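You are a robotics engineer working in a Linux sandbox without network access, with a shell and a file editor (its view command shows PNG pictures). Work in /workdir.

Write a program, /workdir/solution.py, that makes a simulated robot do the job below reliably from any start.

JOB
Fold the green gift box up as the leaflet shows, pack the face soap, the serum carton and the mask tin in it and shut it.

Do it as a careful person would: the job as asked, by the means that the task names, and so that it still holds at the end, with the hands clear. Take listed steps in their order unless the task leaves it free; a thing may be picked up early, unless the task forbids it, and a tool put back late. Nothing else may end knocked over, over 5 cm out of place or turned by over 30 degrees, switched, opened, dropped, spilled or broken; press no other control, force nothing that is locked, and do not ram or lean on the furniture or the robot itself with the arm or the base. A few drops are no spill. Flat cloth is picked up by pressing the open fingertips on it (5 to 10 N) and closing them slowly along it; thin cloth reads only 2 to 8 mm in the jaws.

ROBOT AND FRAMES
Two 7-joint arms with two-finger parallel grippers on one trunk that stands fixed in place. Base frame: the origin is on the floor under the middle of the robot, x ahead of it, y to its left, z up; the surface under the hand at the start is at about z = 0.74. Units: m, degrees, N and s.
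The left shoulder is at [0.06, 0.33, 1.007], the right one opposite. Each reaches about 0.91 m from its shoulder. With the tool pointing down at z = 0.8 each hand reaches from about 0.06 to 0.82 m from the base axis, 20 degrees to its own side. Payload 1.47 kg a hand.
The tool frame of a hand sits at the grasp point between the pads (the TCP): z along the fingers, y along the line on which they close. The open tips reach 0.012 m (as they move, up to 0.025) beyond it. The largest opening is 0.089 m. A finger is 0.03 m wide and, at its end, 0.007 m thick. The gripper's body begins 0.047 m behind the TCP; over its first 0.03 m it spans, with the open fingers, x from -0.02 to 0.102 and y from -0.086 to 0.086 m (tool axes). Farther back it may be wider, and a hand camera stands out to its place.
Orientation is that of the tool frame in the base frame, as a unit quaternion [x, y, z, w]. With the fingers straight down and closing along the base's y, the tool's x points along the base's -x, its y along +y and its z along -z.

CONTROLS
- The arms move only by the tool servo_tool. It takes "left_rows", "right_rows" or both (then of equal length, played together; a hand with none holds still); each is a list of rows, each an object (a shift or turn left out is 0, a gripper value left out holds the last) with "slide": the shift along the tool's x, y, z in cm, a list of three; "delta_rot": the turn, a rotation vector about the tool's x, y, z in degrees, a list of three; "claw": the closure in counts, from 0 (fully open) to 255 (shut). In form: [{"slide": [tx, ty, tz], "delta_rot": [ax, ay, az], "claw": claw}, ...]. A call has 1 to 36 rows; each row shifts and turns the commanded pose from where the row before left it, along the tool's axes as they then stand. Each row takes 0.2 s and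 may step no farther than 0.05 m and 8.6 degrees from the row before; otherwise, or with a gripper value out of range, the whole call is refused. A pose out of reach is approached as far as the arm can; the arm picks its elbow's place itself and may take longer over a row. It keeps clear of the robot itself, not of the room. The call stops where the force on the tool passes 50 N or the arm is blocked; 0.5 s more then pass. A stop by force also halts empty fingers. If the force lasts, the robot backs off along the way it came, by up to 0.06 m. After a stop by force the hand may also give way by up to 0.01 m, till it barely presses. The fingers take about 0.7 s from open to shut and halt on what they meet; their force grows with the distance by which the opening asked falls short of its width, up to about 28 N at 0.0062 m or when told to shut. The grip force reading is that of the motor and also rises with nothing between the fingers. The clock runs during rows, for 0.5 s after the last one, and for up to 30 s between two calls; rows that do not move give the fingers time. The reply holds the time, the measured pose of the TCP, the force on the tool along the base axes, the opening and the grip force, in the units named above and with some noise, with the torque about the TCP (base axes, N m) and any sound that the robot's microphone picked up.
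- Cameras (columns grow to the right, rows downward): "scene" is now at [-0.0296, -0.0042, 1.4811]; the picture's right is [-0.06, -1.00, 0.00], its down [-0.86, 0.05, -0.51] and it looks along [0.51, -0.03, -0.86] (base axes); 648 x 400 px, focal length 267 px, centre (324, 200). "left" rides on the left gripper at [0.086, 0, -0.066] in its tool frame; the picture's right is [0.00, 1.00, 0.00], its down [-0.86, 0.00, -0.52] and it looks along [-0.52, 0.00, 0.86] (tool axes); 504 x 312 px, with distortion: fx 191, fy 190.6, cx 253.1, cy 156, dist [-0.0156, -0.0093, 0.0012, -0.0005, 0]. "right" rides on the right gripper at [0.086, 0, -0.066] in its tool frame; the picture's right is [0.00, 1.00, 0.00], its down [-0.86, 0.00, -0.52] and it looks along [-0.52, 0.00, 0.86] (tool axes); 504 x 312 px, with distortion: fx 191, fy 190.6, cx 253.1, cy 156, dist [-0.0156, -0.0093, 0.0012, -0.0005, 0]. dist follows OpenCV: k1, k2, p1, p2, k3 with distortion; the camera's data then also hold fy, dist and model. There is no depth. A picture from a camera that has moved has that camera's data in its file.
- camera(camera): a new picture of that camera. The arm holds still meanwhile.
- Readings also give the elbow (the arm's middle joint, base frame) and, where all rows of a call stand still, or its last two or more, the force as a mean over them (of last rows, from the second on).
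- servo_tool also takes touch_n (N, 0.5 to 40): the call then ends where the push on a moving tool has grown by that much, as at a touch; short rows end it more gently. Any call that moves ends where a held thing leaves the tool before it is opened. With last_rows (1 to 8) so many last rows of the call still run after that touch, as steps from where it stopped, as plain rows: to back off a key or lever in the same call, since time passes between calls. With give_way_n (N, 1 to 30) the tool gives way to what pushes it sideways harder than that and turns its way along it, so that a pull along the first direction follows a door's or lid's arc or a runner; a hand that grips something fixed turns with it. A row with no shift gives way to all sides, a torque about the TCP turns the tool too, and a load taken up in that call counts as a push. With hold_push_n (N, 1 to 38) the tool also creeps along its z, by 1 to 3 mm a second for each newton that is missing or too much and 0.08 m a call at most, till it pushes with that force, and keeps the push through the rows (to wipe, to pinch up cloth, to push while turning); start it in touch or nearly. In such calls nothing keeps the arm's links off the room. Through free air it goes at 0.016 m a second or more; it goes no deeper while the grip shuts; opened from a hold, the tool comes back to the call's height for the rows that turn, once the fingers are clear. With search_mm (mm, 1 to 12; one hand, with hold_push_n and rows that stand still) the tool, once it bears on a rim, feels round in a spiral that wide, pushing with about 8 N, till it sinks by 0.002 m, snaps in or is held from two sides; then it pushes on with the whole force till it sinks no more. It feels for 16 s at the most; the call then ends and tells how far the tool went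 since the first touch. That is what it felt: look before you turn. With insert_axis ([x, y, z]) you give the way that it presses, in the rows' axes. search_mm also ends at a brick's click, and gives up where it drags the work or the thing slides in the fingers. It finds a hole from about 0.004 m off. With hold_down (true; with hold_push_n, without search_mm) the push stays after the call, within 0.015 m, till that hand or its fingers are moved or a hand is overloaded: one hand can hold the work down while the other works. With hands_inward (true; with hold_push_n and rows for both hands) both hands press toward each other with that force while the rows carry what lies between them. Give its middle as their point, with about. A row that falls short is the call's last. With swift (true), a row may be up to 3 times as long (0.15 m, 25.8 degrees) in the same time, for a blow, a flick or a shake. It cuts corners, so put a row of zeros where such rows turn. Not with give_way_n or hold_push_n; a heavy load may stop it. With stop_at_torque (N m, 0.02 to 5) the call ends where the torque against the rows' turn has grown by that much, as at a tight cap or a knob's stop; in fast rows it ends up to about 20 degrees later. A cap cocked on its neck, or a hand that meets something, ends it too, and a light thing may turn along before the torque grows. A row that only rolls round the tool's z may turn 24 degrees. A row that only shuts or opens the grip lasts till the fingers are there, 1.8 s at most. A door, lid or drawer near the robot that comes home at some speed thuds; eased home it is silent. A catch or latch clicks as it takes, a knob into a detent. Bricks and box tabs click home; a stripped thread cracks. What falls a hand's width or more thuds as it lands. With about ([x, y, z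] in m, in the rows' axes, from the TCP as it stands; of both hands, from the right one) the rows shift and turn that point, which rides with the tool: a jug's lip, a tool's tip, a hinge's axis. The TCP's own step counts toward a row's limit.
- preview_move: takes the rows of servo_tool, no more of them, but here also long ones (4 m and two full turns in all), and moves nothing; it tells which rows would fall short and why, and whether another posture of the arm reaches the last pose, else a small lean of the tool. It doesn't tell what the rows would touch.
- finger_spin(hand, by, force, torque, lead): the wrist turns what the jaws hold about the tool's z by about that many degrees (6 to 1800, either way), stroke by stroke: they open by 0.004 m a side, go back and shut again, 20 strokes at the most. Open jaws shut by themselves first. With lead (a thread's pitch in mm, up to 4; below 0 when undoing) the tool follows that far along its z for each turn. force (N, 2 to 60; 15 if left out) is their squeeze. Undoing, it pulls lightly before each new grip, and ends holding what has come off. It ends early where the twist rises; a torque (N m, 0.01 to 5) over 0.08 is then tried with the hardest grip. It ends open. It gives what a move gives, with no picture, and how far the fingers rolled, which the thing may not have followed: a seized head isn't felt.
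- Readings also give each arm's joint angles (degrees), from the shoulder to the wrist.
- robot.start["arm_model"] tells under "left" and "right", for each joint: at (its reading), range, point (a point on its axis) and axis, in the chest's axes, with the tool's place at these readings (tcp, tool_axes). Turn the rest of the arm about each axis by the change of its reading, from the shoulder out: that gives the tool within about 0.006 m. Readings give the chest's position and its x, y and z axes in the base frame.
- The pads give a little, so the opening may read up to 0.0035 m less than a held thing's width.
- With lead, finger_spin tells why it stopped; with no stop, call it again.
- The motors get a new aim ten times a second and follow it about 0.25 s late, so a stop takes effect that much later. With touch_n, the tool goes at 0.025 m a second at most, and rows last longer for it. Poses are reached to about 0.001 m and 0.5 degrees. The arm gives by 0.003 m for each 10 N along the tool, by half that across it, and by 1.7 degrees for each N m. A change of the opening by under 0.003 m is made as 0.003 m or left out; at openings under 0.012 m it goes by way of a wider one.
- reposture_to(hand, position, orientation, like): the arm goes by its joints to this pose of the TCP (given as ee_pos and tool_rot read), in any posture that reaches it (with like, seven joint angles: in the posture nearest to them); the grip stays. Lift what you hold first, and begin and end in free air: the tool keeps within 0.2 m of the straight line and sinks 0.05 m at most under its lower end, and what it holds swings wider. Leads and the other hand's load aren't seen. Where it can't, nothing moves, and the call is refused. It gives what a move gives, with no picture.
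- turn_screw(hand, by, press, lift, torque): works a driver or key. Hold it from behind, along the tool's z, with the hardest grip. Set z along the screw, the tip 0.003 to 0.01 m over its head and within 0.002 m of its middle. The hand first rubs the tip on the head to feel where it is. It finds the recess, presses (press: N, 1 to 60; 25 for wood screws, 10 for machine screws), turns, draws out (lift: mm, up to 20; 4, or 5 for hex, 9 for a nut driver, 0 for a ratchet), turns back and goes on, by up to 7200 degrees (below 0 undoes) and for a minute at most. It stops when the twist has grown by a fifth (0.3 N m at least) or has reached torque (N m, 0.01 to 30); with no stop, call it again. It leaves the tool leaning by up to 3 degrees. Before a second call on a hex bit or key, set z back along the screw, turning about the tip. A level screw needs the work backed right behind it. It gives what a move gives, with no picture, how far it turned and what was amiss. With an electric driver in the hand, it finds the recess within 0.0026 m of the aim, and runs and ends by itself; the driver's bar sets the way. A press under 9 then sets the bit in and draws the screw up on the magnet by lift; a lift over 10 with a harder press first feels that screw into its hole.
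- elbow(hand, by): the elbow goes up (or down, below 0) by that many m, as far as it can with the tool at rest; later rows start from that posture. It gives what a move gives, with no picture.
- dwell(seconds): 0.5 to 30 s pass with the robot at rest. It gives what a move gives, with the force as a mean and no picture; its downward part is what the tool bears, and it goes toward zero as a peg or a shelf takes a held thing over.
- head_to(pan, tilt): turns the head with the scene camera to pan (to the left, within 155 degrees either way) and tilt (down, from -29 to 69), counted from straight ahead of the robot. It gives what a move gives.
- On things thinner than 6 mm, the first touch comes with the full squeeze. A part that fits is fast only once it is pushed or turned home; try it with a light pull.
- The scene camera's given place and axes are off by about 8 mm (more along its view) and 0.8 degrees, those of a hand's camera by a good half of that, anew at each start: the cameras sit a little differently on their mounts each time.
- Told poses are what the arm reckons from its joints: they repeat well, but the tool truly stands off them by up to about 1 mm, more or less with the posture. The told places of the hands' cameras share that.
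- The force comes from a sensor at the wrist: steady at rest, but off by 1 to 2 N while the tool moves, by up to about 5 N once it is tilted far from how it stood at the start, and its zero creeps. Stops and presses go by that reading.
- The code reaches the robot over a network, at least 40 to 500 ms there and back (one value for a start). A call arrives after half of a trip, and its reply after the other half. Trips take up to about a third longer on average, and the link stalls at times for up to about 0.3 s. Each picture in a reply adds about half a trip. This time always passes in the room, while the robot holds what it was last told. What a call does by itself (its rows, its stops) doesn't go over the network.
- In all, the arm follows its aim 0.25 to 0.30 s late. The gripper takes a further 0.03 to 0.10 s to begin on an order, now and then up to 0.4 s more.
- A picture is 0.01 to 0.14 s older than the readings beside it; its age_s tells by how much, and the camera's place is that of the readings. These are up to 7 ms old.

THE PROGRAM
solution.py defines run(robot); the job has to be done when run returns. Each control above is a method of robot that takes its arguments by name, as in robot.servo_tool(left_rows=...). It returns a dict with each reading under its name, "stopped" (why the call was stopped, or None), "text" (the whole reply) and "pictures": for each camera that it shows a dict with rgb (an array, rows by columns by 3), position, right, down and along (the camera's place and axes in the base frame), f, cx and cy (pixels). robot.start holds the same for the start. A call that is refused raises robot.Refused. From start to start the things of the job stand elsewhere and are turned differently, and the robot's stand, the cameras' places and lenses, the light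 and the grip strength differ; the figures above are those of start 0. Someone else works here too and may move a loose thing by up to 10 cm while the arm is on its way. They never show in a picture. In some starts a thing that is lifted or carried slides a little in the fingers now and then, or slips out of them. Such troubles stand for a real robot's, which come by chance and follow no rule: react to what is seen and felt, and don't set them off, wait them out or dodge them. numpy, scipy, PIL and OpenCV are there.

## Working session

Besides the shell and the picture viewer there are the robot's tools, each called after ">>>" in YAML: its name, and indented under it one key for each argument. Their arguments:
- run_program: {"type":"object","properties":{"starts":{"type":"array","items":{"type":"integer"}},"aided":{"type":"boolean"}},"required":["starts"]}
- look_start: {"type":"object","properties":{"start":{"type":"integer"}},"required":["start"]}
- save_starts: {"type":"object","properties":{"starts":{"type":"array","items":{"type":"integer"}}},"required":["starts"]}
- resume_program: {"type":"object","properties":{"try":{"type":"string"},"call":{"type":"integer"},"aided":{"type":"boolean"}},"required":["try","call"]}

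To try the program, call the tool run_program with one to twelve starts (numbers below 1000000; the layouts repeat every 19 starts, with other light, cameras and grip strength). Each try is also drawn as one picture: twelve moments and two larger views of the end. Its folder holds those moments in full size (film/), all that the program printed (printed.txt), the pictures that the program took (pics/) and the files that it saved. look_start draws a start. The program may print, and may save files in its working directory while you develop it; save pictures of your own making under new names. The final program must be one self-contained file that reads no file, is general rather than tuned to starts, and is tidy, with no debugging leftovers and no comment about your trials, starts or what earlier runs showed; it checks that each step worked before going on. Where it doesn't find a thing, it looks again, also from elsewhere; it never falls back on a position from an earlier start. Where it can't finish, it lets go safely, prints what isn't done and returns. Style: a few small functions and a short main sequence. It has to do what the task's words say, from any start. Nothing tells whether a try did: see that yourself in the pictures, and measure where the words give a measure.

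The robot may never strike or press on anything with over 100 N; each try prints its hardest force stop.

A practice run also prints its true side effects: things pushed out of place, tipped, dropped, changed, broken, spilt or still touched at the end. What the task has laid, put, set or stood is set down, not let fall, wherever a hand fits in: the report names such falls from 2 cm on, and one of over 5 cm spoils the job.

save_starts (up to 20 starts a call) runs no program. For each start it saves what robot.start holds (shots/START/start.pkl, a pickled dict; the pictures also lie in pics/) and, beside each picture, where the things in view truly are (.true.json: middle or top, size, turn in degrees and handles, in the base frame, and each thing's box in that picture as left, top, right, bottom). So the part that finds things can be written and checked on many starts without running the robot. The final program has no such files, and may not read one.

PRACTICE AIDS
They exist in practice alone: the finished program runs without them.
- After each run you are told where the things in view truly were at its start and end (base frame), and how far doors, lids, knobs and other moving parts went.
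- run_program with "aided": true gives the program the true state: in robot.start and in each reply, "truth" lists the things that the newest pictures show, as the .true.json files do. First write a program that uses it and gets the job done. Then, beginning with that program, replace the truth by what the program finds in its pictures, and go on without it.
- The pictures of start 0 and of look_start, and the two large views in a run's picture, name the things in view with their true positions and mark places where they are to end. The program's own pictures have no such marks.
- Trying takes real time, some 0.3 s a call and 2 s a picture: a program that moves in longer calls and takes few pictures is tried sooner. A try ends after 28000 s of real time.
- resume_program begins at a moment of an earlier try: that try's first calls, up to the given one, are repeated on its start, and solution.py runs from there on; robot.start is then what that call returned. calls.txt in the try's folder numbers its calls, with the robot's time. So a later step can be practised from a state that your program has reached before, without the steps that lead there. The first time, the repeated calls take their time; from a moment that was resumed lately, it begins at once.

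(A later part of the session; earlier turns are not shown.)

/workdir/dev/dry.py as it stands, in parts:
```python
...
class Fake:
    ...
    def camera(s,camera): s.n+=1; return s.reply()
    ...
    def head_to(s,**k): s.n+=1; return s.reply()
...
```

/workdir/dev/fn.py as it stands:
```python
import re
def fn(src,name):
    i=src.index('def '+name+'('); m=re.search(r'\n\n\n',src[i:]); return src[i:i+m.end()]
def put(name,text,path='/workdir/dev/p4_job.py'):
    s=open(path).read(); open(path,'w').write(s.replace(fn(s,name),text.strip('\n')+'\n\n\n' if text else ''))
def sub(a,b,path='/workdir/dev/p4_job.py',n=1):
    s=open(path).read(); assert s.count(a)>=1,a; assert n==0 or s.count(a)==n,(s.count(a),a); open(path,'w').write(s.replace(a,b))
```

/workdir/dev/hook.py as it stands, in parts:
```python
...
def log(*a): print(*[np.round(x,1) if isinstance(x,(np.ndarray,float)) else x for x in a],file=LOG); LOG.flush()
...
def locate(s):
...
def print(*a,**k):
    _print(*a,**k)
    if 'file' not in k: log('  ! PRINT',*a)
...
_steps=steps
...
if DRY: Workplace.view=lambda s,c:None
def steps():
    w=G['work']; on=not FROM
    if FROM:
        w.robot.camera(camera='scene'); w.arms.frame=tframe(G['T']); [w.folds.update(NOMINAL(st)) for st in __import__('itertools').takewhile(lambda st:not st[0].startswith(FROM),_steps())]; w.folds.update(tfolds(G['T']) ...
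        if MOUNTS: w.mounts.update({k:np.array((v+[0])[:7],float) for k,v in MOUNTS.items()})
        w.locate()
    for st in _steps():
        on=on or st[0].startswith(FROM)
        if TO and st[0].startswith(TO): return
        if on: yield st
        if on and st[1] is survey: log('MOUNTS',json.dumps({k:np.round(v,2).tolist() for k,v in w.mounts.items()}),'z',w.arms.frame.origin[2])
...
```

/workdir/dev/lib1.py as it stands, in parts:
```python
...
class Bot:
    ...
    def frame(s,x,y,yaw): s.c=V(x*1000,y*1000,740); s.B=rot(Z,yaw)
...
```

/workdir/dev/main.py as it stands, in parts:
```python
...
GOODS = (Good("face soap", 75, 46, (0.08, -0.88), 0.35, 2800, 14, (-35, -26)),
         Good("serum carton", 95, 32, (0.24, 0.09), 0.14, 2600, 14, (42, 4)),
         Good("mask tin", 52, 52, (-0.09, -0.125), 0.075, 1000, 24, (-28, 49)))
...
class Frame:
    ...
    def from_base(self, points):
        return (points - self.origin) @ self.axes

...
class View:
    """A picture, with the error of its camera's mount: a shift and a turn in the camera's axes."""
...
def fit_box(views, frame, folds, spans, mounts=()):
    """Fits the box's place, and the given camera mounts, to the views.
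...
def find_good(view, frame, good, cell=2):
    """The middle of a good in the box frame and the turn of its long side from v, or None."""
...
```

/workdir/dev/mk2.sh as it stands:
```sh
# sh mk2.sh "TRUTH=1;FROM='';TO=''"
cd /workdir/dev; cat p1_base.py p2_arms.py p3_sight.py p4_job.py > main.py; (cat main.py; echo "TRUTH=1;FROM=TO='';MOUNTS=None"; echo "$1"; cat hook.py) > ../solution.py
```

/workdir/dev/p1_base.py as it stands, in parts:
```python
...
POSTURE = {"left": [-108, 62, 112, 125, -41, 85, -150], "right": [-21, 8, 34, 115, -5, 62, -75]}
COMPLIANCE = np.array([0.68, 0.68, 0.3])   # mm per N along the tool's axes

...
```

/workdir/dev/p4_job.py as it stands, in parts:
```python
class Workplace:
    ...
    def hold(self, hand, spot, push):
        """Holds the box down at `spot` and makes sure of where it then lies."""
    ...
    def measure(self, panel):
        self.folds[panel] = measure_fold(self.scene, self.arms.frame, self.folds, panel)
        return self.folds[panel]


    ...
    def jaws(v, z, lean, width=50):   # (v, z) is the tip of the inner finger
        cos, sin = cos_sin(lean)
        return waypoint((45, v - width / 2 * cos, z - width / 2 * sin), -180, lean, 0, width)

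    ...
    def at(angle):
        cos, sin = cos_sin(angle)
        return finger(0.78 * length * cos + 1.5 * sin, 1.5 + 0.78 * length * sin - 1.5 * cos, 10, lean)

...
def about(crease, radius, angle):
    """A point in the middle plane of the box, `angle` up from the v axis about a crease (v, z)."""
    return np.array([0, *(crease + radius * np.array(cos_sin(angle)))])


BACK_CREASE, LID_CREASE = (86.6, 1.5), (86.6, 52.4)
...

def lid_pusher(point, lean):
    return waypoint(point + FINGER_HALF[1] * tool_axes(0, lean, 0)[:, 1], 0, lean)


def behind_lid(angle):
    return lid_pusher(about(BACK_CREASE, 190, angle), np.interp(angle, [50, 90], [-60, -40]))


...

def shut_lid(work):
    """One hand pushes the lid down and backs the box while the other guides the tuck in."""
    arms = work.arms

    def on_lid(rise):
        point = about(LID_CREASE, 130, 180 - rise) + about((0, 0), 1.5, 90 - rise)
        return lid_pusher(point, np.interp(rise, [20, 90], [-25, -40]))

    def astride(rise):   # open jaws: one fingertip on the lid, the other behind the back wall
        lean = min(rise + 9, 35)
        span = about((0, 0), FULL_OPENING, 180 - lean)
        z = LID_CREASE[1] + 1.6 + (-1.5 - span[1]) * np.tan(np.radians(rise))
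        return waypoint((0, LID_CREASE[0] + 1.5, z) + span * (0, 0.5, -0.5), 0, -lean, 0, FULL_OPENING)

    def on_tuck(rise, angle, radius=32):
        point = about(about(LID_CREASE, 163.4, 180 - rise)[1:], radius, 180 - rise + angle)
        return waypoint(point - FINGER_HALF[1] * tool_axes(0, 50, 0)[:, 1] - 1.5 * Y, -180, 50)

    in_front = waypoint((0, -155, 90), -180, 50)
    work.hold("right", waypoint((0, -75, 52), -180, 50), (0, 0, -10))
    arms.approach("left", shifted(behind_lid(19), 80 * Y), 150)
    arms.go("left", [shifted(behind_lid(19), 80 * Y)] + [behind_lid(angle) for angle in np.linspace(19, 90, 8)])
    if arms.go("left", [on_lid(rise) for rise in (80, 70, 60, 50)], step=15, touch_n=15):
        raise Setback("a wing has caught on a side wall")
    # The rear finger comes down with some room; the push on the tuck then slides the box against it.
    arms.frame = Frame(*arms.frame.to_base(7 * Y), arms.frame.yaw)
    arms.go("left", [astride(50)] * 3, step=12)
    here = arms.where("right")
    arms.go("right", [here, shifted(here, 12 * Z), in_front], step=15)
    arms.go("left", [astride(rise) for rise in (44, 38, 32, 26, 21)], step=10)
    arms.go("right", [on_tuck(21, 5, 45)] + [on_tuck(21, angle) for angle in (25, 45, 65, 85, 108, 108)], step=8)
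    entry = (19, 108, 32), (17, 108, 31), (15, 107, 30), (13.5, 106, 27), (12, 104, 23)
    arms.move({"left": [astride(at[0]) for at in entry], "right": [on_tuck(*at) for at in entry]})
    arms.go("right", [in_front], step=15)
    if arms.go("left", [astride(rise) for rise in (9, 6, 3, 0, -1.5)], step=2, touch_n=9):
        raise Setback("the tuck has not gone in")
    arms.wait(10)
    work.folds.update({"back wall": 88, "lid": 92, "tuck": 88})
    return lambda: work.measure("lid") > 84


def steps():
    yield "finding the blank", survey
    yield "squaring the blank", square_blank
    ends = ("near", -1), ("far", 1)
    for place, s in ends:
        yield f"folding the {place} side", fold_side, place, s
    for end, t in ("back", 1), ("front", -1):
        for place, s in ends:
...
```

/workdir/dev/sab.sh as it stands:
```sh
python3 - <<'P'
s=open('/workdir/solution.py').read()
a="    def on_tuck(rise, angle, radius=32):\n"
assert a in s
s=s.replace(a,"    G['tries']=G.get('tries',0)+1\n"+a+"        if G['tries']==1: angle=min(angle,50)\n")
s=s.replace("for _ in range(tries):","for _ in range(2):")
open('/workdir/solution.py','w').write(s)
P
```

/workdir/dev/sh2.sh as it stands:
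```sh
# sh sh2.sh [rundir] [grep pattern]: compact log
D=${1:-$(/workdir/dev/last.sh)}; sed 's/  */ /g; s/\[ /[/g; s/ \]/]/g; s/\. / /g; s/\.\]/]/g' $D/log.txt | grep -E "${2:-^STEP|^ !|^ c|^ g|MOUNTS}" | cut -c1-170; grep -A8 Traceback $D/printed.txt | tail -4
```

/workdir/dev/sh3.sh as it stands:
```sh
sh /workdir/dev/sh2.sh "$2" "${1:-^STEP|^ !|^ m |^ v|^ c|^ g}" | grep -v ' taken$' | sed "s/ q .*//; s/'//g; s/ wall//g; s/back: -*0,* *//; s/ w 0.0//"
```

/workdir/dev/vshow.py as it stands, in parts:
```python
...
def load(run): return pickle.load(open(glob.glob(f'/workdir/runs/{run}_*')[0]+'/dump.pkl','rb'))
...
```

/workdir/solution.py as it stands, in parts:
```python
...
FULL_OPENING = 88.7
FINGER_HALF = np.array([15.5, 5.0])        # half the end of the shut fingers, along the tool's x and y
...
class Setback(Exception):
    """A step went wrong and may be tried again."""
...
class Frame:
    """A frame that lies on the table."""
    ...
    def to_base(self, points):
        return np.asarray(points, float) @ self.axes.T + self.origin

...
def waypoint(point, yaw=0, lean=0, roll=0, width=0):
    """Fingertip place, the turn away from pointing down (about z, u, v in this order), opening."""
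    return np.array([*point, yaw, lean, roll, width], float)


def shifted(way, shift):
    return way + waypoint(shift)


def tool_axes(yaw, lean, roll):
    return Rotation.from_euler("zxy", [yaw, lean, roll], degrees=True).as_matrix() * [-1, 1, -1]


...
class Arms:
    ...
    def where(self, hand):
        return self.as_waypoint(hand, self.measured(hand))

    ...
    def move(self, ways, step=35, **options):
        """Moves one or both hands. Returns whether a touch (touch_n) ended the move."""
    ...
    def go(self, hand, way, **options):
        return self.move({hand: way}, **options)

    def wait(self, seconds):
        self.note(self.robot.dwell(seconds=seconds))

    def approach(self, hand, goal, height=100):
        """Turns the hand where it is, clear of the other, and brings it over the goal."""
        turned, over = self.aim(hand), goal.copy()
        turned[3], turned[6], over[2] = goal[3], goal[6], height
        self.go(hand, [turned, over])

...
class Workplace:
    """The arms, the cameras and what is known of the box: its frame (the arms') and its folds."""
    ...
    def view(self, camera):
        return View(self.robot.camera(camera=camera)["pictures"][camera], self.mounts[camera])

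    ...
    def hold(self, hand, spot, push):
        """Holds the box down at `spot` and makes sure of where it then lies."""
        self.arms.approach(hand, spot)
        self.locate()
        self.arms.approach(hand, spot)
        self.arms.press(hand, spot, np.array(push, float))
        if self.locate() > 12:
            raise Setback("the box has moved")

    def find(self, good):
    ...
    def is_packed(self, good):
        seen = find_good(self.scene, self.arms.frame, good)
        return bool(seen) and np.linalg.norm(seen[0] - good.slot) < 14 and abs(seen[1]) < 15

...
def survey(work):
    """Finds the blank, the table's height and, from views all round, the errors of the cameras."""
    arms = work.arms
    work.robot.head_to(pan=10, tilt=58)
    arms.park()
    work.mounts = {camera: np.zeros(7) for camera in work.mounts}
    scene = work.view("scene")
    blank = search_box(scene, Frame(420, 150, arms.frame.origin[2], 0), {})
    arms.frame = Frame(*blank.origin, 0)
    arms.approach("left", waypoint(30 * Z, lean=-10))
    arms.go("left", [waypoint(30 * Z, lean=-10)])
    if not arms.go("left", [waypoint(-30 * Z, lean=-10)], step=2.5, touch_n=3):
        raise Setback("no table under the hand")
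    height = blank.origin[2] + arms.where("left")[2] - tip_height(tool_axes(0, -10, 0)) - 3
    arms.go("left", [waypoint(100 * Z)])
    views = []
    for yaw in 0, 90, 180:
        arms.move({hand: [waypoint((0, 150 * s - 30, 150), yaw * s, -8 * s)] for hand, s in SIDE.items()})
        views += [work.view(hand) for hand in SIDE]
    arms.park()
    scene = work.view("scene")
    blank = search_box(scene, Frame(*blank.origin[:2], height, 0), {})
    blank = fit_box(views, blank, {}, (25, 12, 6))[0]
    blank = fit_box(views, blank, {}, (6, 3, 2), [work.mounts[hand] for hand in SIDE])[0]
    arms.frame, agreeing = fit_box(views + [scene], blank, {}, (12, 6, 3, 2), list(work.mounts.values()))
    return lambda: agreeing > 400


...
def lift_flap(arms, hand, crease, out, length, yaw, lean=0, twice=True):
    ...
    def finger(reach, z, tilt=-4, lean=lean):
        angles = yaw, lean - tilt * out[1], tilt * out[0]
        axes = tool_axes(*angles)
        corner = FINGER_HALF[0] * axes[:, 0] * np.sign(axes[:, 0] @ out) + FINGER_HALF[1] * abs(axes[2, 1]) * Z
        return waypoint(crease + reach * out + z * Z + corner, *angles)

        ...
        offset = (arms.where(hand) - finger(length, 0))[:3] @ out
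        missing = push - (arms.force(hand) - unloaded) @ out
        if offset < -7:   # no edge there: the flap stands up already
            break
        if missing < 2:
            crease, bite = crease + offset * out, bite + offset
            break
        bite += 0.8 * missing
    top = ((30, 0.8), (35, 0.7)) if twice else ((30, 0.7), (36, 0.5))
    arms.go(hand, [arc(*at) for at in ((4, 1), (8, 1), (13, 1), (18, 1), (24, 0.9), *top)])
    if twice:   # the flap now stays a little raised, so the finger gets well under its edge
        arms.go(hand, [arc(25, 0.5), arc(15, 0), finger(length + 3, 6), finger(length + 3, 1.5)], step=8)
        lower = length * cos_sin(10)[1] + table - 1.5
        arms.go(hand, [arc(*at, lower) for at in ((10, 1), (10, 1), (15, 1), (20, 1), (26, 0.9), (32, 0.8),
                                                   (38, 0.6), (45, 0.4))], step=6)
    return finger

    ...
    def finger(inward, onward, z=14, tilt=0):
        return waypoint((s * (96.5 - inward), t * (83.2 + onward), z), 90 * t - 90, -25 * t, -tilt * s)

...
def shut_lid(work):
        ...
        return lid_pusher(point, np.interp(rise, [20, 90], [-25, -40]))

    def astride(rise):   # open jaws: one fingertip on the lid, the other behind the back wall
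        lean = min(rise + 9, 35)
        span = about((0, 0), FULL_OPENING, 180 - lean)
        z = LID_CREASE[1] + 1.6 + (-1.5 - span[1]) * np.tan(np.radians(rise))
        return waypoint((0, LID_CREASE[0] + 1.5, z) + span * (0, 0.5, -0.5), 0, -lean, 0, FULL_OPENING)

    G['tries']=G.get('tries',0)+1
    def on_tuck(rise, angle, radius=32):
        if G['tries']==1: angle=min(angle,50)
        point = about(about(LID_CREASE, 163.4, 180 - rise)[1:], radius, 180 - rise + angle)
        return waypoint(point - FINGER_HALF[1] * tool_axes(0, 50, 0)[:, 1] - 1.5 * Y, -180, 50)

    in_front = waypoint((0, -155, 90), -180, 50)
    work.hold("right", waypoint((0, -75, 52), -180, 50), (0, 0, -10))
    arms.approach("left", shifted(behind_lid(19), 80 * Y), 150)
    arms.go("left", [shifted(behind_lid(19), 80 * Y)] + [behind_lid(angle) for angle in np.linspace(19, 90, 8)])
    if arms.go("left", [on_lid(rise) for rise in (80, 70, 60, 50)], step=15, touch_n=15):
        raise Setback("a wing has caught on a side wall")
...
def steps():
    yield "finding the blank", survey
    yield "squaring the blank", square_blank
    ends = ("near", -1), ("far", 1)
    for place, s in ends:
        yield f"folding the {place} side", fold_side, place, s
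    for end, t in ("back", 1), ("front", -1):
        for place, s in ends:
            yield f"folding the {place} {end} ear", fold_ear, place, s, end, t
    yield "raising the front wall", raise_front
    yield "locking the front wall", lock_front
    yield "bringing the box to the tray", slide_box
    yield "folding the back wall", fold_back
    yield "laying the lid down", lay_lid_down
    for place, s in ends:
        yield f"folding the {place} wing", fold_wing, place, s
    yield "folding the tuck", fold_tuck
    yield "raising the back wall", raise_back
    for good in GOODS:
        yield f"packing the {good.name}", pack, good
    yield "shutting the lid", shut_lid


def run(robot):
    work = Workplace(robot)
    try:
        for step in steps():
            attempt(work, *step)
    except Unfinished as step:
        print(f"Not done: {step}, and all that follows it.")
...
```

```bash
cd /workdir/dev
python3 - <<'E'
from fn import *
s=open('p4_job.py').read()
s=s.replace(fn(s,'lid_pusher'),'').replace(fn(s,'behind_lid'),'')
open('p4_job.py','w').write(s)
put('shut_lid','''
def astride(rise):
    """Open jaws: one fingertip on the lid, which stands open by `rise`, the other behind the back wall."""
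    lean = min(rise + 9, 35)
    span = about((0, 0), FULL_OPENING, 180 - lean)
    z = LID_CREASE[1] + 1.6 + (-1.5 - span[1]) * np.tan(np.radians(rise))
    return waypoint((0, LID_CREASE[0] + 1.5, z) + span * (0, 0.5, -0.5), 0, -lean, 0, FULL_OPENING)


def push_lid_over(arms, lid_is_bent):
    """Pushes the back wall upright, so that the wings pass the ears, and the lid over the box."""
    def pusher(point, lean):
        return waypoint(point + FINGER_HALF[1] * tool_axes(0, lean, 0)[:, 1], 0, lean)

    def behind_lid(angle):
        return pusher(about(BACK_CREASE, 190, angle), np.interp(angle, [50, 90], [-60, -40]))

    def on_lid(rise):
        point = about(LID_CREASE, 130, 180 - rise) + about((0, 0), 1.5, 90 - rise)
        return pusher(point, np.interp(rise, [20, 90], [-25, -40]))

    def behind_wall(angle):
        lean = min(135 - angle, 68)
        point = about(BACK_CREASE, 44, angle) + about((0, 0), FULL_OPENING / 2, 180 - lean) + 4 * Y
        return waypoint(point, 0, -lean, 0, FULL_OPENING)

    if lid_is_bent:   # a push on a lid that has been shut before would leave the back wall behind
        behind, over = [behind_wall(50)], [behind_wall(angle) for angle in range(55, 91, 5)]
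    else:
        behind, over = [behind_lid(angle) for angle in np.linspace(19, 90, 8)], map(on_lid, (80, 70, 60, 50))
    arms.approach("left", shifted(behind[0], 80 * Y), 150)
    arms.go("left", [shifted(behind[0], 80 * Y), *behind])
    if arms.go("left", list(over), step=15, touch_n=15):
        raise Setback("a wing has caught")


def shut_lid(work):
    """One hand pushes the lid down and backs the box while the other guides the tuck in."""
    arms, lid_is_bent = work.arms, work.folds.get("lid", 0) > 0
    sprung_back = {"back wall": 50, "lid": 53, "tuck": 45}

    def on_tuck(rise, angle, radius=32):
        point = about(about(LID_CREASE, 163.4, 180 - rise)[1:], radius, 180 - rise + angle)
        return waypoint(point - FINGER_HALF[1] * tool_axes(0, 50, 0)[:, 1] - 1.5 * Y, -180, 50)

    def check():
        if work.measure("lid") > 84:
            return True
        work.folds.update(sprung_back)

    in_front = waypoint((0, -155, 90), -180, 50)
    work.hold("right", waypoint((0, -75, 52), -180, 50), (0, 0, -10))
    push_lid_over(arms, lid_is_bent)
    work.folds.update(sprung_back)
    # The rear finger comes down with some room; the push on the tuck then slides the box against it.
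    arms.frame = Frame(*arms.frame.to_base(7 * Y), arms.frame.yaw)
    rises = (32, 32, 26, 21) if lid_is_bent else (50, 44, 38, 32, 26, 21)
    arms.go("left", [astride(rises[0])] * 3, step=12)
    here = arms.where("right")
    arms.go("right", [here, shifted(here, 12 * Z), in_front], step=15)
    arms.go("left", [astride(rise) for rise in rises[1:]], step=10)
    arms.go("right", [on_tuck(21, 5, 45)] + [on_tuck(21, angle) for angle in (25, 45, 65, 85, 108, 108)], step=8)
    entry = (19, 108, 32), (17, 108, 31), (15, 107, 30), (13.5, 106, 27), (12, 104, 23)
    arms.move({"left": [astride(at[0]) for at in entry], "right": [on_tuck(*at) for at in entry]})
    arms.go("right", [in_front], step=15)
    if arms.go("left", [astride(rise) for rise in (9, 6, 3, 0, -1.5)], step=2, touch_n=9):
        raise Setback("the tuck has not gone in")
    arms.wait(10)
    work.folds.update({"back wall": 88, "lid": 92, "tuck": 88})
    return check
''')
E
sed -i "s/w.folds.update(tfolds(G\['T'\])); w.arms.clicks/w.folds.update({k:v for k,v in tfolds(G['T']).items() if k!='lid' or v>20}); w.arms.clicks/" hook.py
sh mk2.sh "TRUTH=0;FROM='shutting';TO='';MOUNTS=$(cat m32.txt)"; sh sab.sh; python3 -m py_compile ../solution.py
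```

```text
(no output)
```

>>> resume_program:
  try: "067_start32"
  call: 432
  aided: true

```text
start 32: the program ran to its end; ended at 1045 s after 46 calls; force stops 0; side effects: none; picture: runs/069_start32/film.png
truly, at the start (base frame, m): green gift box middle [0.399, 0.258, 0.741], turned 20.0 degrees; face soap middle [0.33, -0.109, 0.754], turned -89.0 degrees; green gift box inside top [0.398, 0.259, 0.743], turned 20.0 degrees; serum carton middle [0.414, -0.116, 0.755], turned -100.0 degrees; mask tin middle [0.499, -0.124, 0.754], turned -95.0 degrees; gift box leaflet middle [0.757, 0.278, 0.873], turned -90.0 degrees; green gift box right side middle [0.514, 0.299, 0.741], turned to 0.0 degrees (shut 90.0, open 0.0); green gift box right back ear middle [0.476, 0.404, 0.741], turned to 0.0 degrees (shut 90.0, open 0.0); green gift box right front ear middle [0.552, 0.193, 0.741], turned to -0.0 degrees (shut 90.0, open 0.0); white goods tray middle [0.414, -0.116, 0.745], turned -95.0 degrees; green gift box back wall middle [0.361, 0.363, 0.741], turned to -0.0 degrees (shut 90.0, open 0.0); green gift box right lid wing middle [0.429, 0.505, 0.741], turned to 0.0 degrees (shut 90.0, open 0.0); green gift box front wall middle [0.437, 0.152, 0.741], turned to -0.0 degrees (shut 90.0, open 0.0); green gift box wall top middle [0.446, 0.125, 0.741], turned to -0.0 degrees (shut 90.0, open 0.0); green gift box inner wall middle [0.456, 0.098, 0.741], turned to -0.0 degrees (shut 90.0, open 0.0); green gift box lid middle [0.325, 0.464, 0.741], turned to 0.0 degrees (shut 90.0, open 0.0)
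truly, at the end (base frame, m): green gift box middle [0.422, 0.08, 0.741], turned 1.0 degrees; face soap middle [0.389, 0.055, 0.753], turned -87.0 degrees; green gift box inside top [0.422, 0.082, 0.743], turned 1.0 degrees; serum carton middle [0.465, 0.088, 0.754], turned -87.0 degrees; mask tin middle [0.393, 0.128, 0.753], turned -96.0 degrees; towel middle [0.622, -0.338, 0.761], its own corners [[0.533, -0.306, 0.743], [0.656, -0.381, 0.743], [0.766, -0.358, 0.743], [0.54, -0.27, 0.743]], 26% lying open; white goods tray middle [0.414, -0.116, 0.745], turned -95.0 degrees; green gift box wall top middle [0.424, -0.003, 0.792], turned to 91.9 degrees (shut 90.0, open 0.0); green gift box inner wall middle [0.424, 0.0, 0.767], turned to 87.3 degrees (shut 90.0, open 0.0); green gift box lid flap middle [0.424, 0.005, 0.767], turned to 86.0 degrees (shut 90.0, open 0.0); green gift box left front ear middle [0.356, -0.005, 0.767], turned to 89.6 degrees (shut 90.0, open 0.0); green gift box right side middle [0.518, 0.082, 0.767], turned to 89.8 degrees (shut 90.0, open 0.0); green gift box right lid wing middle [0.512, 0.086, 0.771], turned to 96.3 degrees (shut 90.0, open 0.0); green gift box lid middle [0.422, 0.087, 0.79], turned to 93.8 degrees (shut 90.0, open 0.0); green gift box back wall middle [0.42, 0.168, 0.767], turned to 87.6 degrees (shut 90.0, open 0.0); green gift box left back ear middle [0.352, 0.162, 0.767], turned to 89.5 degrees (shut 90.0, open 0.0)
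truly, parts that move: green gift box right side turns from 90 (shut) to 0 (open) degrees: 0 at the start, 0 to 89.8 on the way, 89.8 at the end; green gift box right back ear turns from 90 (shut) to 0 (open) degrees: 0 at the start, 0 to 90 on the way, 89.5 at the end; green gift box right front ear turns from 90 (shut) to 0 (open) degrees: -0 at the start, -0 to -0 on the way, -0 at the end; green gift box back wall turns from 90 (shut) to 0 (open) degrees: -0 at the start, -0 to 90.5 on the way, 87.6 at the end; green gift box right lid wing turns from 90 (shut) to 0 (open) degrees: 0 at the start, 0 to 96.9 on the way, 96.3 at the end; green gift box front wall turns from 90 (shut) to 0 (open) degrees: -0 at the start, -0 to -0 on the way, -0 at the end; green gift box wall top turns from 90 (shut) to 0 (open) degrees: -0 at the start, -0 to 92 on the way, 91.9 at the end; green gift box inner wall turns from 90 (shut) to 0 (open) degrees: -0 at the start, -0 to 87.3 on the way, 87.3 at the end
shutting the lid: not done yet
```

```bash
cd /workdir; sh dev/sh3.sh '^STEP|^ !|^ k|^ c|^ m' runs/069_start32 | sed 's/ e \[[^]]*\]//' | cut -c1-150 | awk '/not done yet/{s=1} s' | tail -32
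```

```text
 ! PRINT shutting the lid: not done yet
 m 25 R [-0.4 -75 99.9] F [-0.1 1.2 -0.8]
 c 26 true [422 76 1.1] err [1.8 -1.5 0.2] 
 m 27 R [-0.4 -74.8 100.3] F [0.1 0.8 -0.5]
 m 28 R [-0.5 -74.7 60.9] F [0.1 1 -0.4]
 m 29 R [-0.5 -75.9 56.5] F [-3 0.4 9.4]
 m 30 R [-0.5 -76 56.6] F [0.4 2.1 8.2]
 c 31 true [422 76 1.1] err [1.8 -1.2 0.2] 
 m 32 L [-0.5 183 149.7] F [1.7 -1 -0.1] w 88.3
 m 33 L [-0.4 103.6 75.7] F [1.6 -0.7 -0.4] w 88.3
 m 34 L [-0.4 60.4 76.9] F [1.4 1.5 0.1] w 89.0
 m 35 L [-0.3 52.9 72.4] F [1.3 -0.3 0.3] w 88.3
 m 36 R [0.1 -155.6 90.2] F [-0.2 1.2 -0.6]
 m 37 L [-0.6 50.6 60.8] F [1.2 -0.5 0.2] w 88.3
 m 38 R [0.2 -73.4 75.1] F [0.3 -1.6 -0.4]
 m 39 L [-0.2 47.5 56.2] F [-0.1 2.3 1.7] w 89.3
 m 39 R [-0.4 -78 59.4] F [-0.3 -1.7 -1.6]
 m 40 R [-0.8 -155.6 90] F [-0.1 1.1 -0.5]
 m 41 L [-0.8 44.9 45.7] F [-0.3 -0.4 1.1] w 89.0
 m 43 L [-15 409.1 219.7] F [0.3 -0.5 -0.2] w 88.3
 m 43 R [98.6 -314.7 210.1] F [0.2 1.1 -0.3]
 m 44 L [-15 409.1 219.7] F [0.3 -0.6 -0.3] w 88.3
 m 45 R [99.4 -314.5 209.9] F [0.1 1.1 -0.3]
 c 46 true [422 80 1.1] err [2.2 1.1 0.3] {tuck: 86, lid: 94, back: 88}
 k 46 lid 92 true 93.8
```

```bash
cd /workdir/dev; cat > meas6.py <<'E'
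import pickle,glob,time,sys
exec(open('main.py').read())
for R in sorted(glob.glob('../runs/06[1257]*')):
    D=pickle.load(open(R+'/dump.pkl','rb'))
    d=[d for d in D if 'mask tin' in d['step']][-1]
    pic=dict(d['pic']); pic['rgb']=cv2.imdecode(pic['rgb'],1)
    v=View(pic,d['mount']); k=Frame(*d['frame']); f=d['folds']
    fr,n=fit_box([v],k,f,(4,2,1.5)); out=[]
    for g in GOODS:
        s=find_good(v,fr,g); t=d['T'].get(g.name); tr=fr.from_base(1000*np.array(t['centre']))[:2]-g.slot
        out.append('None' if s is None else f"{np.round(s[0]-g.slot).astype(int)} {s[1]:.0f} true {np.round(tr).astype(int)}")
    print(R[8:],' | '.join(out),flush=True)
E
python3 meas6.py
```

```text
061_start20 [7 1] 2 true [-2  2] | [ 7 -2] 1 true [-1 -1] | [2 0] -0 true [-1  0]
061_start22 [5 2] 4 true [-1  1] | [6 1] 0 true [-1  2] | [2 1] -0 true [0 1]
061_start24 [5 3] 6 true [0 2] | [5 0] -0 true [-2  0] | [0 1] -0 true [-1  2]
061_start25 [5 1] 1 true [0 2] | [6 3] -0 true [0 2] | [1 1] -0 true [0 1]
062_start23 [7 4] 3 true [-1  5] | [9 4] -0 true [0 4] | [4 1] -0 true [1 1]
062_start26 [4 4] 6 true [1 4] | [5 3] -0 true [0 3] | [2 1] 0 true [1 2]
062_start27 [5 2] 6 true [1 2] | [7 2] 1 true [1 4] | [5 2] -0 true [0 2]
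062_start28 [5 3] 3 true [-1  3] | [7 2] 0 true [-1  3] | [3 2] -0 true [1 1]
062_start31 [5 2] 0 true [-1  1] | [4 2] -1 true [-1  1] | [0 0] -0 true [0 0]
065_start27 [5 3] 1 true [2 3] | [6 2] 1 true [0 3] | [3 4] 0 true [0 2]
067_start30 [5 2] 7 true [1 2] | [6 3] 0 true [0 4] | [2 2] -0 true [-1  0]
067_start32 [7 5] 1 true [0 4] | [8 3] 0 true [0 3] | [2 1] -0 true [0 1]
067_start34 [5 4] 7 true [0 4] | [6 2] -1 true [0 2] | [ 0 -1] -0 true [-1  0]
067_start35 [7 2] 3 true [1 4] | [6 2] -0 true [0 5] | [0 3] -0 true [0 3]
067_start37 [8 3] -2 true [0 3] | [6 0] -1 true [-1  0] | [2 0] -0 true [0 1]
```

```bash
cd /workdir/dev; python3 - <<'E'
from fn import *
sub('''        self.locate()
        seen = find_good(self.scene, self.arms.frame, good)
        if not seen:
            raise Setback(f"the {good.name} is not to be seen")
        return seen
''','''        """Looks for a good with the head's camera and, if need be, with the right hand's."""
        self.locate()
        seen = find_good(self.scene, self.arms.frame, good) or find_good(self.view("right"), self.arms.frame, good)
        if not seen:
            raise Setback(f"the {good.name} is not to be seen")
        return seen
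''')
sub("np.linalg.norm(seen[0] - good.slot) < 14 and","all(np.abs(seen[0] - good.slot) < (17, 9)) and")
sub('''def steps():''','''def steps(work):''')
sub('''    for good in GOODS:
        yield f"packing the {good.name}", pack, good
''','''    for good in GOODS * 2:   # the second round is for a good that has been moved meanwhile
        if not work.is_packed(good):
            yield f"packing the {good.name}", pack, good
''')
sub("for step in steps():","for step in steps(work):")
s=open('hook.py').read()
s=s.replace("def steps():","def steps(w):").replace("_steps()","_steps(w)").replace("    w=G['work']; on=not FROM","    on=not FROM")
s=s.replace("    if FROM:\n        w.robot.camera(camera='scene');","    if FROM:\n        w.scene=w.view('scene');")
open('hook.py','w').write(s)
E
grep MOUNTS ../runs/067_start34/log.txt | sed 's/MOUNTS //; s/ z .*//' > m34.txt; sh mk2.sh "TRUTH=0;FROM='packing';TO='shutting';MOUNTS=$(cat m34.txt)"; cat >> ../solution.py <<'E'
_find=Workplace.find
def find(s,good):
    v=s.view('right'); log('  g hand:'); [find_good(v,s.arms.frame,g) for g in GOODS]; log('  g scene:'); return _find(s,good)
Workplace.find=find
E
python3 -m py_compile ../solution.py; grep -n "takewhile" hook.py | cut -c1-220
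```

```text
98:        w.scene=w.view('scene'); w.arms.frame=tframe(G['T']); [w.folds.update(NOMINAL(st)) for st in __import__('itertools').takewhile(lambda st:not st[0].startswith(FROM),_steps(w))]; w.folds.update({k:v for k,v in t
```

>>> resume_program:
  try: "067_start34"
  call: 378
  aided: true

```text
start 34: the program ran to its end; ended at 1005 s after 50 calls; force stops 0; side effects: none; picture: runs/070_start34/film.png
truly, at the start (base frame, m): green gift box middle [0.461, 0.164, 0.741], turned -19.0 degrees; face soap middle [0.374, -0.209, 0.754], turned -89.0 degrees; green gift box inside top [0.462, 0.166, 0.743], turned -19.0 degrees; serum carton middle [0.459, -0.216, 0.755], turned -100.0 degrees; mask tin middle [0.544, -0.222, 0.754], turned -95.0 degrees; white goods tray middle [0.459, -0.216, 0.745], turned -95.0 degrees; green gift box front wall middle [0.424, 0.058, 0.741], turned to -0.0 degrees (shut 90.0, open 0.0); green gift box wall top middle [0.415, 0.031, 0.741], turned to -0.0 degrees (shut 90.0, open 0.0); green gift box left side middle [0.346, 0.204, 0.741], turned to 0.0 degrees (shut 90.0, open 0.0); green gift box right side middle [0.577, 0.124, 0.741], turned to 0.0 degrees (shut 90.0, open 0.0); green gift box left front ear middle [0.309, 0.098, 0.741], turned to -0.0 degrees (shut 90.0, open 0.0); green gift box inner wall middle [0.406, 0.004, 0.741], turned to -0.0 degrees (shut 90.0, open 0.0); green gift box back wall middle [0.498, 0.27, 0.741], turned to -0.0 degrees (shut 90.0, open 0.0); green gift box right front ear middle [0.54, 0.018, 0.741], turned to -0.0 degrees (shut 90.0, open 0.0); green gift box left back ear middle [0.383, 0.31, 0.741], turned to 0.0 degrees (shut 90.0,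 open 0.0); green gift box right back ear middle [0.613, 0.23, 0.741], turned to 0.0 degrees (shut 90.0, open 0.0)
truly, at the end (base frame, m): green gift box middle [0.418, 0.021, 0.741], turned 1.0 degrees; face soap middle [0.382, -0.006, 0.753], turned -90.0 degrees; green gift box inside top [0.418, 0.023, 0.743], turned 1.0 degrees; serum carton middle [0.461, 0.023, 0.754], turned -90.0 degrees; mask tin middle [0.39, 0.067, 0.753], turned -95.0 degrees; green gift box lid flap middle [0.415, 0.299, 0.864], turned to 54.3 degrees (shut 90.0, open 0.0); white goods tray middle [0.459, -0.216, 0.745], turned -95.0 degrees; green gift box right front ear middle [0.487, -0.061, 0.767], turned to 89.6 degrees (shut 90.0, open 0.0); green gift box wall top middle [0.419, -0.062, 0.793], turned to 89.8 degrees (shut 90.0, open 0.0); green gift box front wall middle [0.419, -0.065, 0.767], turned to 89.4 degrees (shut 90.0, open 0.0); green gift box inner wall middle [0.419, -0.058, 0.767], turned to 89.4 degrees (shut 90.0, open 0.0); green gift box left front ear middle [0.352, -0.063, 0.767], turned to 89.6 degrees (shut 90.0, open 0.0); green gift box right side middle [0.515, 0.023, 0.767], turned to 89.8 degrees (shut 90.0, open 0.0); green gift box lid middle [0.416, 0.225, 0.805], turned to -0.4 degrees (shut 90.0, open 0.0); towel middle [0.672, -0.438, 0.761], its own corners [[0.583, -0.406, 0.743], [0.706, -0.481, 0.743], [0.817, -0.458, 0.743], [0.59, -0.37, 0.743]], 26% lying open; green gift box left lid wing middle [0.326, 0.217, 0.824], turned to 95.6 degrees (shut 90.0, open 0.0)
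truly, parts that move: green gift box front wall turns from 90 (shut) to 0 (open) degrees: -0 at the start, -0 to 90.6 on the way, 89.4 at the end; green gift box wall top turns from 90 (shut) to 0 (open) degrees: -0 at the start, -0 to 95 on the way, 89.8 at the end; green gift box left side turns from 90 (shut) to 0 (open) degrees: 0 at the start, 0 to 159.2 on the way, 89.8 at the end; green gift box right side turns from 90 (shut) to 0 (open) degrees: 0 at the start, 0 to 159.2 on the way, 89.8 at the end; green gift box left front ear turns from 90 (shut) to 0 (open) degrees: -0 at the start, -66.1 to 156.5 on the way, 89.6 at the end; green gift box inner wall turns from 90 (shut) to 0 (open) degrees: -0 at the start, -0 to 134 on the way, 89.4 at the end; green gift box back wall turns from 90 (shut) to 0 (open) degrees: -0 at the start, -1.2 to 90.5 on the way, 28.7 at the end; green gift box right front ear turns from 90 (shut) to 0 (open) degrees: -0 at the start, -72.9 to 158.7 on the way, 89.6 at the end
```

```bash
cd /workdir; sh dev/sh3.sh '^STEP|^ !|^ g' runs/070_start34 | cut -c1-100 | head -48; cat runs/070_start34/printed.txt | tail
```

```text
 g 1 face [-42.3 -232.1 3.2] true [-46.3 -229.5 14 0.4 0]
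 g 2 face [-43.5 -228.5 3.8] true [-43.9 -226.7 14 1.2 0]
STEP packing the face soap 2
 g hand:
 g 3 face None true [-43.9 -226.7 14 1.2 0]
 g 3 serum None true [41.1 -233.4 15 -9.8 0]
 g 3 mask None true [126.1 -239.2 14 -4.8 0]
 g scene:
 g 4 face [-43.3 -228.7 3.5] true [-43.7 -226.9 14 1.2 0]
 g hand:
 g 6 face None true [-43.7 -226.9 14 1.2 0]
 g 6 serum None true [41.4 -233.6 15 -9.8 0]
 g 6 mask [126.7 -241.2 -0] true [126.4 -239.2 14 -4.8 0]
 g scene:
 g 7 face [-43.2 -228.5 3.4] true [-43.7 -226.7 14 1.2 0]
 g 18 face [-32.5 -25.6 5.3] true [-37.5 -23.7 13 0.2 0]
 g 18 serum [41.7 -235.3 -8.1] true [41.2 -233.4 15 -9.8 0]
STEP packing the serum carton 18
 g hand:
 g 19 face None true [-37.5 -23.7 13 0.2 0]
 g 19 serum None true [41.2 -233.4 15 -9.8 0]
 g 19 mask None true [126.3 -239.2 14 -4.8 0]
 g scene:
 g 20 serum [41.8 -235.9 -8.2] true [41.4 -233.5 15 -9.8 0]
 g hand:
 g 22 face None true [-37.4 -23.8 13 0.2 0]
 g 22 serum None true [41.4 -233.5 15 -9.8 0]
 g 22 mask [126.2 -240.4 -0] true [126.4 -239.2 14 -4.8 0]
 g scene:
 g 23 serum [41.9 -235.8 -8.5] true [41.4 -233.6 15 -9.8 0]
 g 34 serum [47.1 5.1 1] true [42.5 5.4 14 0.1 0]
 g 34 mask [127 -241.2 0] true [126.1 -239.4 14 -4.9 0]
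STEP packing the mask tin 34
 g hand:
 g 35 face None true [-36.4 -23.8 13 0.1 0]
 g 35 serum None true [42.5 5.4 14 0.1 0]
 g 35 mask None true [126.1 -239.4 14 -4.9 0]
 g scene:
 g 36 mask [127 -241.2 0] true [126 -239.3 14 -4.9 0]
 g hand:
 g 38 face None true [-36.5 -23.7 13 0.1 0]
 g 38 serum None true [42.5 5.5 14 0.1 0]
 g 38 mask None true [126 -239.3 14 -4.9 0]
 g scene:
 g 39 mask [126.9 -241.1 -0] true [126.1 -239.4 14 -4.8 0]
 g 50 mask [-28.2 48.6 -0] true [-28.7 49.2 13 -4.9 0]
 g 50 face [-29.7 -24.4 1.8] true [-36.5 -23.8 13 0.1 0]
 g 50 serum [47.6 4.4 0.3] true [42.5 5.4 14 0.1 0]
```

```bash
cd /workdir; python3 - <<'E'
import pickle,cv2,numpy as np
from PIL import Image
D=pickle.load(open('runs/070_start34/dump.pkl','rb'))
im=[cv2.imdecode(d['pic']['rgb'],1) for d in D if d['n'] in (3,6,22,38)]
Image.fromarray(np.vstack([np.hstack(im[:2]),np.hstack(im[2:])])).save('tmp/a.png')
E
```

```text
(no output)
```

View /workdir/tmp/a.png

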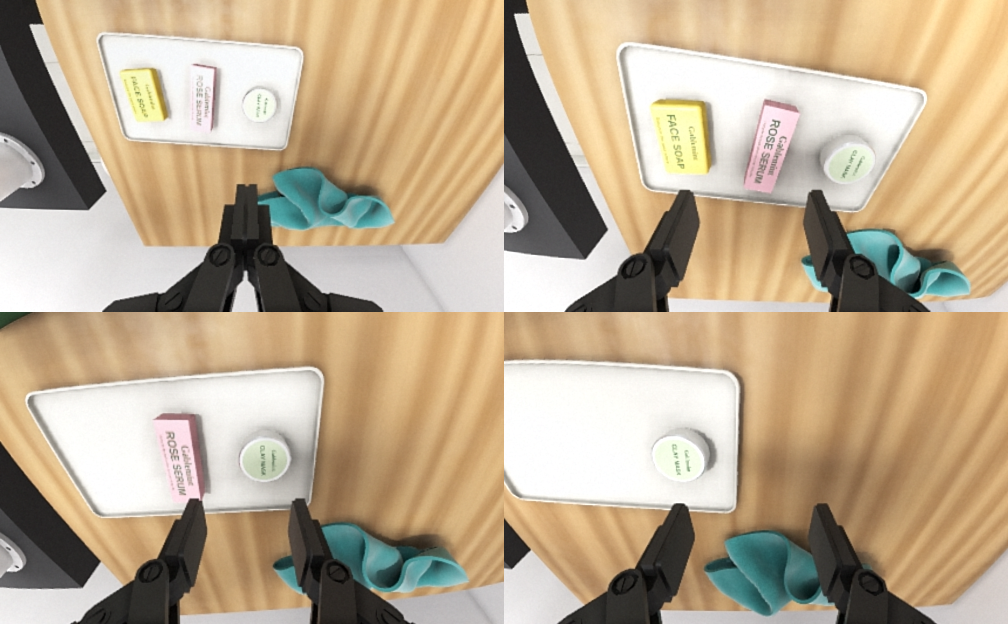

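```bash
cd /workdir/dev; python3 - <<'E'
from fn import *
sub('''        """Looks for a good with the head's camera and, if need be, with the right hand's."""
        self.locate()
        seen = find_good(self.scene, self.arms.frame, good) or find_good(self.view("right"), self.arms.frame, good)
        if not seen:
''','''        self.locate()
        seen = find_good(self.scene, self.arms.frame, good)
        if not seen:
            self.robot.head_to(**GAZE["tray"])
            seen = find_good(self.view("scene"), self.arms.frame, good)
            self.robot.head_to(**GAZE["box"])
        if not seen:
''')
sub("work.robot.head_to(pan=10, tilt=58)",'work.robot.head_to(**GAZE["box"])')
sub('''COMPLIANCE = np.array''','''GAZE = {"box": {"pan": 10, "tilt": 58}, "tray": {"pan": -25, "tilt": 55}}
COMPLIANCE = np.array''','p1_base.py')
E
sh mk2.sh "TRUTH=0;FROM='packing';TO='packing the mask';MOUNTS=$(cat m34.txt)"; cat >> ../solution.py <<'E'
_fg2=find_good
def find_good(v,fr,good):
    r=_fg2(v,fr,good)
    return None if sys._getframe(1).f_code.co_name=='find' and v is G['work'].scene else r
E
python3 -m py_compile ../solution.py
```

```text
(no output)
```

>>> resume_program:
  try: "067_start34"
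  call: 378
  aided: true

```text
start 34: the program ran to its end; ended at 989 s after 42 calls; force stops 0; side effects: none; picture: runs/071_start34/film.png
truly, at the start (base frame, m): green gift box middle [0.461, 0.164, 0.741], turned -19.0 degrees; face soap middle [0.374, -0.209, 0.754], turned -89.0 degrees; green gift box inside top [0.462, 0.166, 0.743], turned -19.0 degrees; serum carton middle [0.459, -0.216, 0.755], turned -100.0 degrees; mask tin middle [0.544, -0.222, 0.754], turned -95.0 degrees; white goods tray middle [0.459, -0.216, 0.745], turned -95.0 degrees; green gift box front wall middle [0.424, 0.058, 0.741], turned to -0.0 degrees (shut 90.0, open 0.0); green gift box wall top middle [0.415, 0.031, 0.741], turned to -0.0 degrees (shut 90.0, open 0.0); green gift box left side middle [0.346, 0.204, 0.741], turned to 0.0 degrees (shut 90.0, open 0.0); green gift box right side middle [0.577, 0.124, 0.741], turned to 0.0 degrees (shut 90.0, open 0.0); green gift box left front ear middle [0.309, 0.098, 0.741], turned to -0.0 degrees (shut 90.0, open 0.0); green gift box inner wall middle [0.406, 0.004, 0.741], turned to -0.0 degrees (shut 90.0, open 0.0); green gift box back wall middle [0.498, 0.27, 0.741], turned to -0.0 degrees (shut 90.0, open 0.0); green gift box right front ear middle [0.54, 0.018, 0.741], turned to -0.0 degrees (shut 90.0, open 0.0); green gift box left back ear middle [0.383, 0.31, 0.741], turned to 0.0 degrees (shut 90.0, open 0.0); green gift box right back ear middle [0.613, 0.23, 0.741], turned to 0.0 degrees (shut 90.0, open 0.0)
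truly, at the end (base frame, m): green gift box middle [0.418, 0.021, 0.741], turned 1.0 degrees; face soap middle [0.382, -0.008, 0.753], turned -90.0 degrees; green gift box inside top [0.418, 0.023, 0.743], turned 1.0 degrees; serum carton middle [0.461, 0.022, 0.754], turned -90.0 degrees; mask tin middle [0.544, -0.222, 0.754], turned -95.0 degrees; green gift box lid flap middle [0.415, 0.299, 0.864], turned to 54.3 degrees (shut 90.0, open 0.0); white goods tray middle [0.459, -0.216, 0.745], turned -95.0 degrees; green gift box wall top middle [0.419, -0.062, 0.793], turned to 89.8 degrees (shut 90.0, open 0.0); green gift box front wall middle [0.419, -0.066, 0.767], turned to 89.4 degrees (shut 90.0, open 0.0); green gift box inner wall middle [0.419, -0.058, 0.767], turned to 89.4 degrees (shut 90.0, open 0.0); green gift box left front ear middle [0.352, -0.063, 0.767], turned to 89.6 degrees (shut 90.0, open 0.0); green gift box lid middle [0.416, 0.224, 0.805], turned to -0.4 degrees (shut 90.0, open 0.0); green gift box right side middle [0.515, 0.022, 0.767], turned to 89.8 degrees (shut 90.0, open 0.0); towel middle [0.672, -0.438, 0.761], its own corners [[0.583, -0.406, 0.743], [0.706, -0.481, 0.743], [0.817, -0.458, 0.743], [0.59, -0.37, 0.743]], 26% lying open; green gift box left lid wing middle [0.326, 0.217, 0.824], turned to 95.6 degrees (shut 90.0, open 0.0); green gift box right lid wing middle [0.505, 0.219, 0.824], turned to 97.1 degrees (shut 90.0, open 0.0)
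truly, parts that move: green gift box front wall turns from 90 (shut) to 0 (open) degrees: -0 at the start, -0 to 89.4 on the way, 89.4 at the end; green gift box wall top turns from 90 (shut) to 0 (open) degrees: -0 at the start, -0 to 89.8 on the way, 89.8 at the end; green gift box left side turns from 90 (shut) to 0 (open) degrees: 0 at the start, 0 to 89.8 on the way, 89.8 at the end; green gift box right side turns from 90 (shut) to 0 (open) degrees: 0 at the start, 0 to 89.8 on the way, 89.8 at the end; green gift box left front ear turns from 90 (shut) to 0 (open) degrees: -0 at the start, -0 to 89.6 on the way, 89.6 at the end; green gift box inner wall turns from 90 (shut) to 0 (open) degrees: -0 at the start, -0 to 89.4 on the way, 89.4 at the end; green gift box back wall turns from 90 (shut) to 0 (open) degrees: -0 at the start, -0 to 28.8 on the way, 28.8 at the end; green gift box right front ear turns from 90 (shut) to 0 (open) degrees: -0 at the start, -0 to -0 on the way, -0 at the end
```

```bash
cd /workdir; sh dev/sh3.sh '^STEP|^ !|^ g' runs/071_start34 | cut -c1-100 | head -24; cat runs/071_start34/printed.txt | tail -3
```

```text
 g 1 face [-42.4 -232.4 3] true [-46.3 -229.5 14 0.4 0]
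 g 2 face [-43.1 -228.3 3.2] true [-43.4 -226.7 14 1.3 0]
STEP packing the face soap 2
 g 3 face [-43 -228.3 3.5] true [-43.4 -226.7 14 1.3 0]
 g 5 face [-43.6 -227.4 2.8] true [-43.4 -226.7 14 1.3 0]
 g 8 face [-43.4 -228.5 4] true [-43.9 -226.6 14 1.2 0]
 g 10 face [-43.6 -227.5 2.8] true [-43.9 -226.6 14 1.2 0]
 g 22 face [-33.8 -27.8 2] true [-36.4 -25.6 13 0.3 0]
 g 22 serum [42.1 -235.3 -7.7] true [41.8 -233.2 15 -9.7 0]
STEP packing the serum carton 22
 g 23 serum [41.9 -235.4 -7.7] true [41.6 -233.3 15 -9.7 0]
 g 25 serum [41.4 -234.5 -8.8] true [41.6 -233.3 15 -9.7 0]
 g 28 serum [42.2 -234.9 -8.4] true [41.6 -233 15 -9.7 0]
 g 30 serum [41.8 -234 -8.9] true [41.6 -233 15 -9.7 0]
 g 42 serum [47.7 4 0.5] true [42.4 4.8 14 0.2 0]
 g 42 mask [127 -240.9 -0] true [126.4 -238.9 14 -4.8 0]
```

```bash
cd /workdir/dev; sh mk2.sh "TRUTH=0;FROM='folding the back';TO='folding the near wing';MOUNTS=$(cat m32.txt)"; python3 - <<'P'
s=open('/workdir/solution.py').read()
a="    top = ((30, 0.8), (35, 0.7)) if twice"
assert a in s
s=s.replace(a,"    G['tries']=G.get('tries',0)+1\n    if G['tries']==1:\n        arms.go(hand,[finger(length+9,3)],step=4); return finger\n"+a)
open('/workdir/solution.py','w').write(s)
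P
python3 -m py_compile ../solution.py
```

```text
(no output)
```

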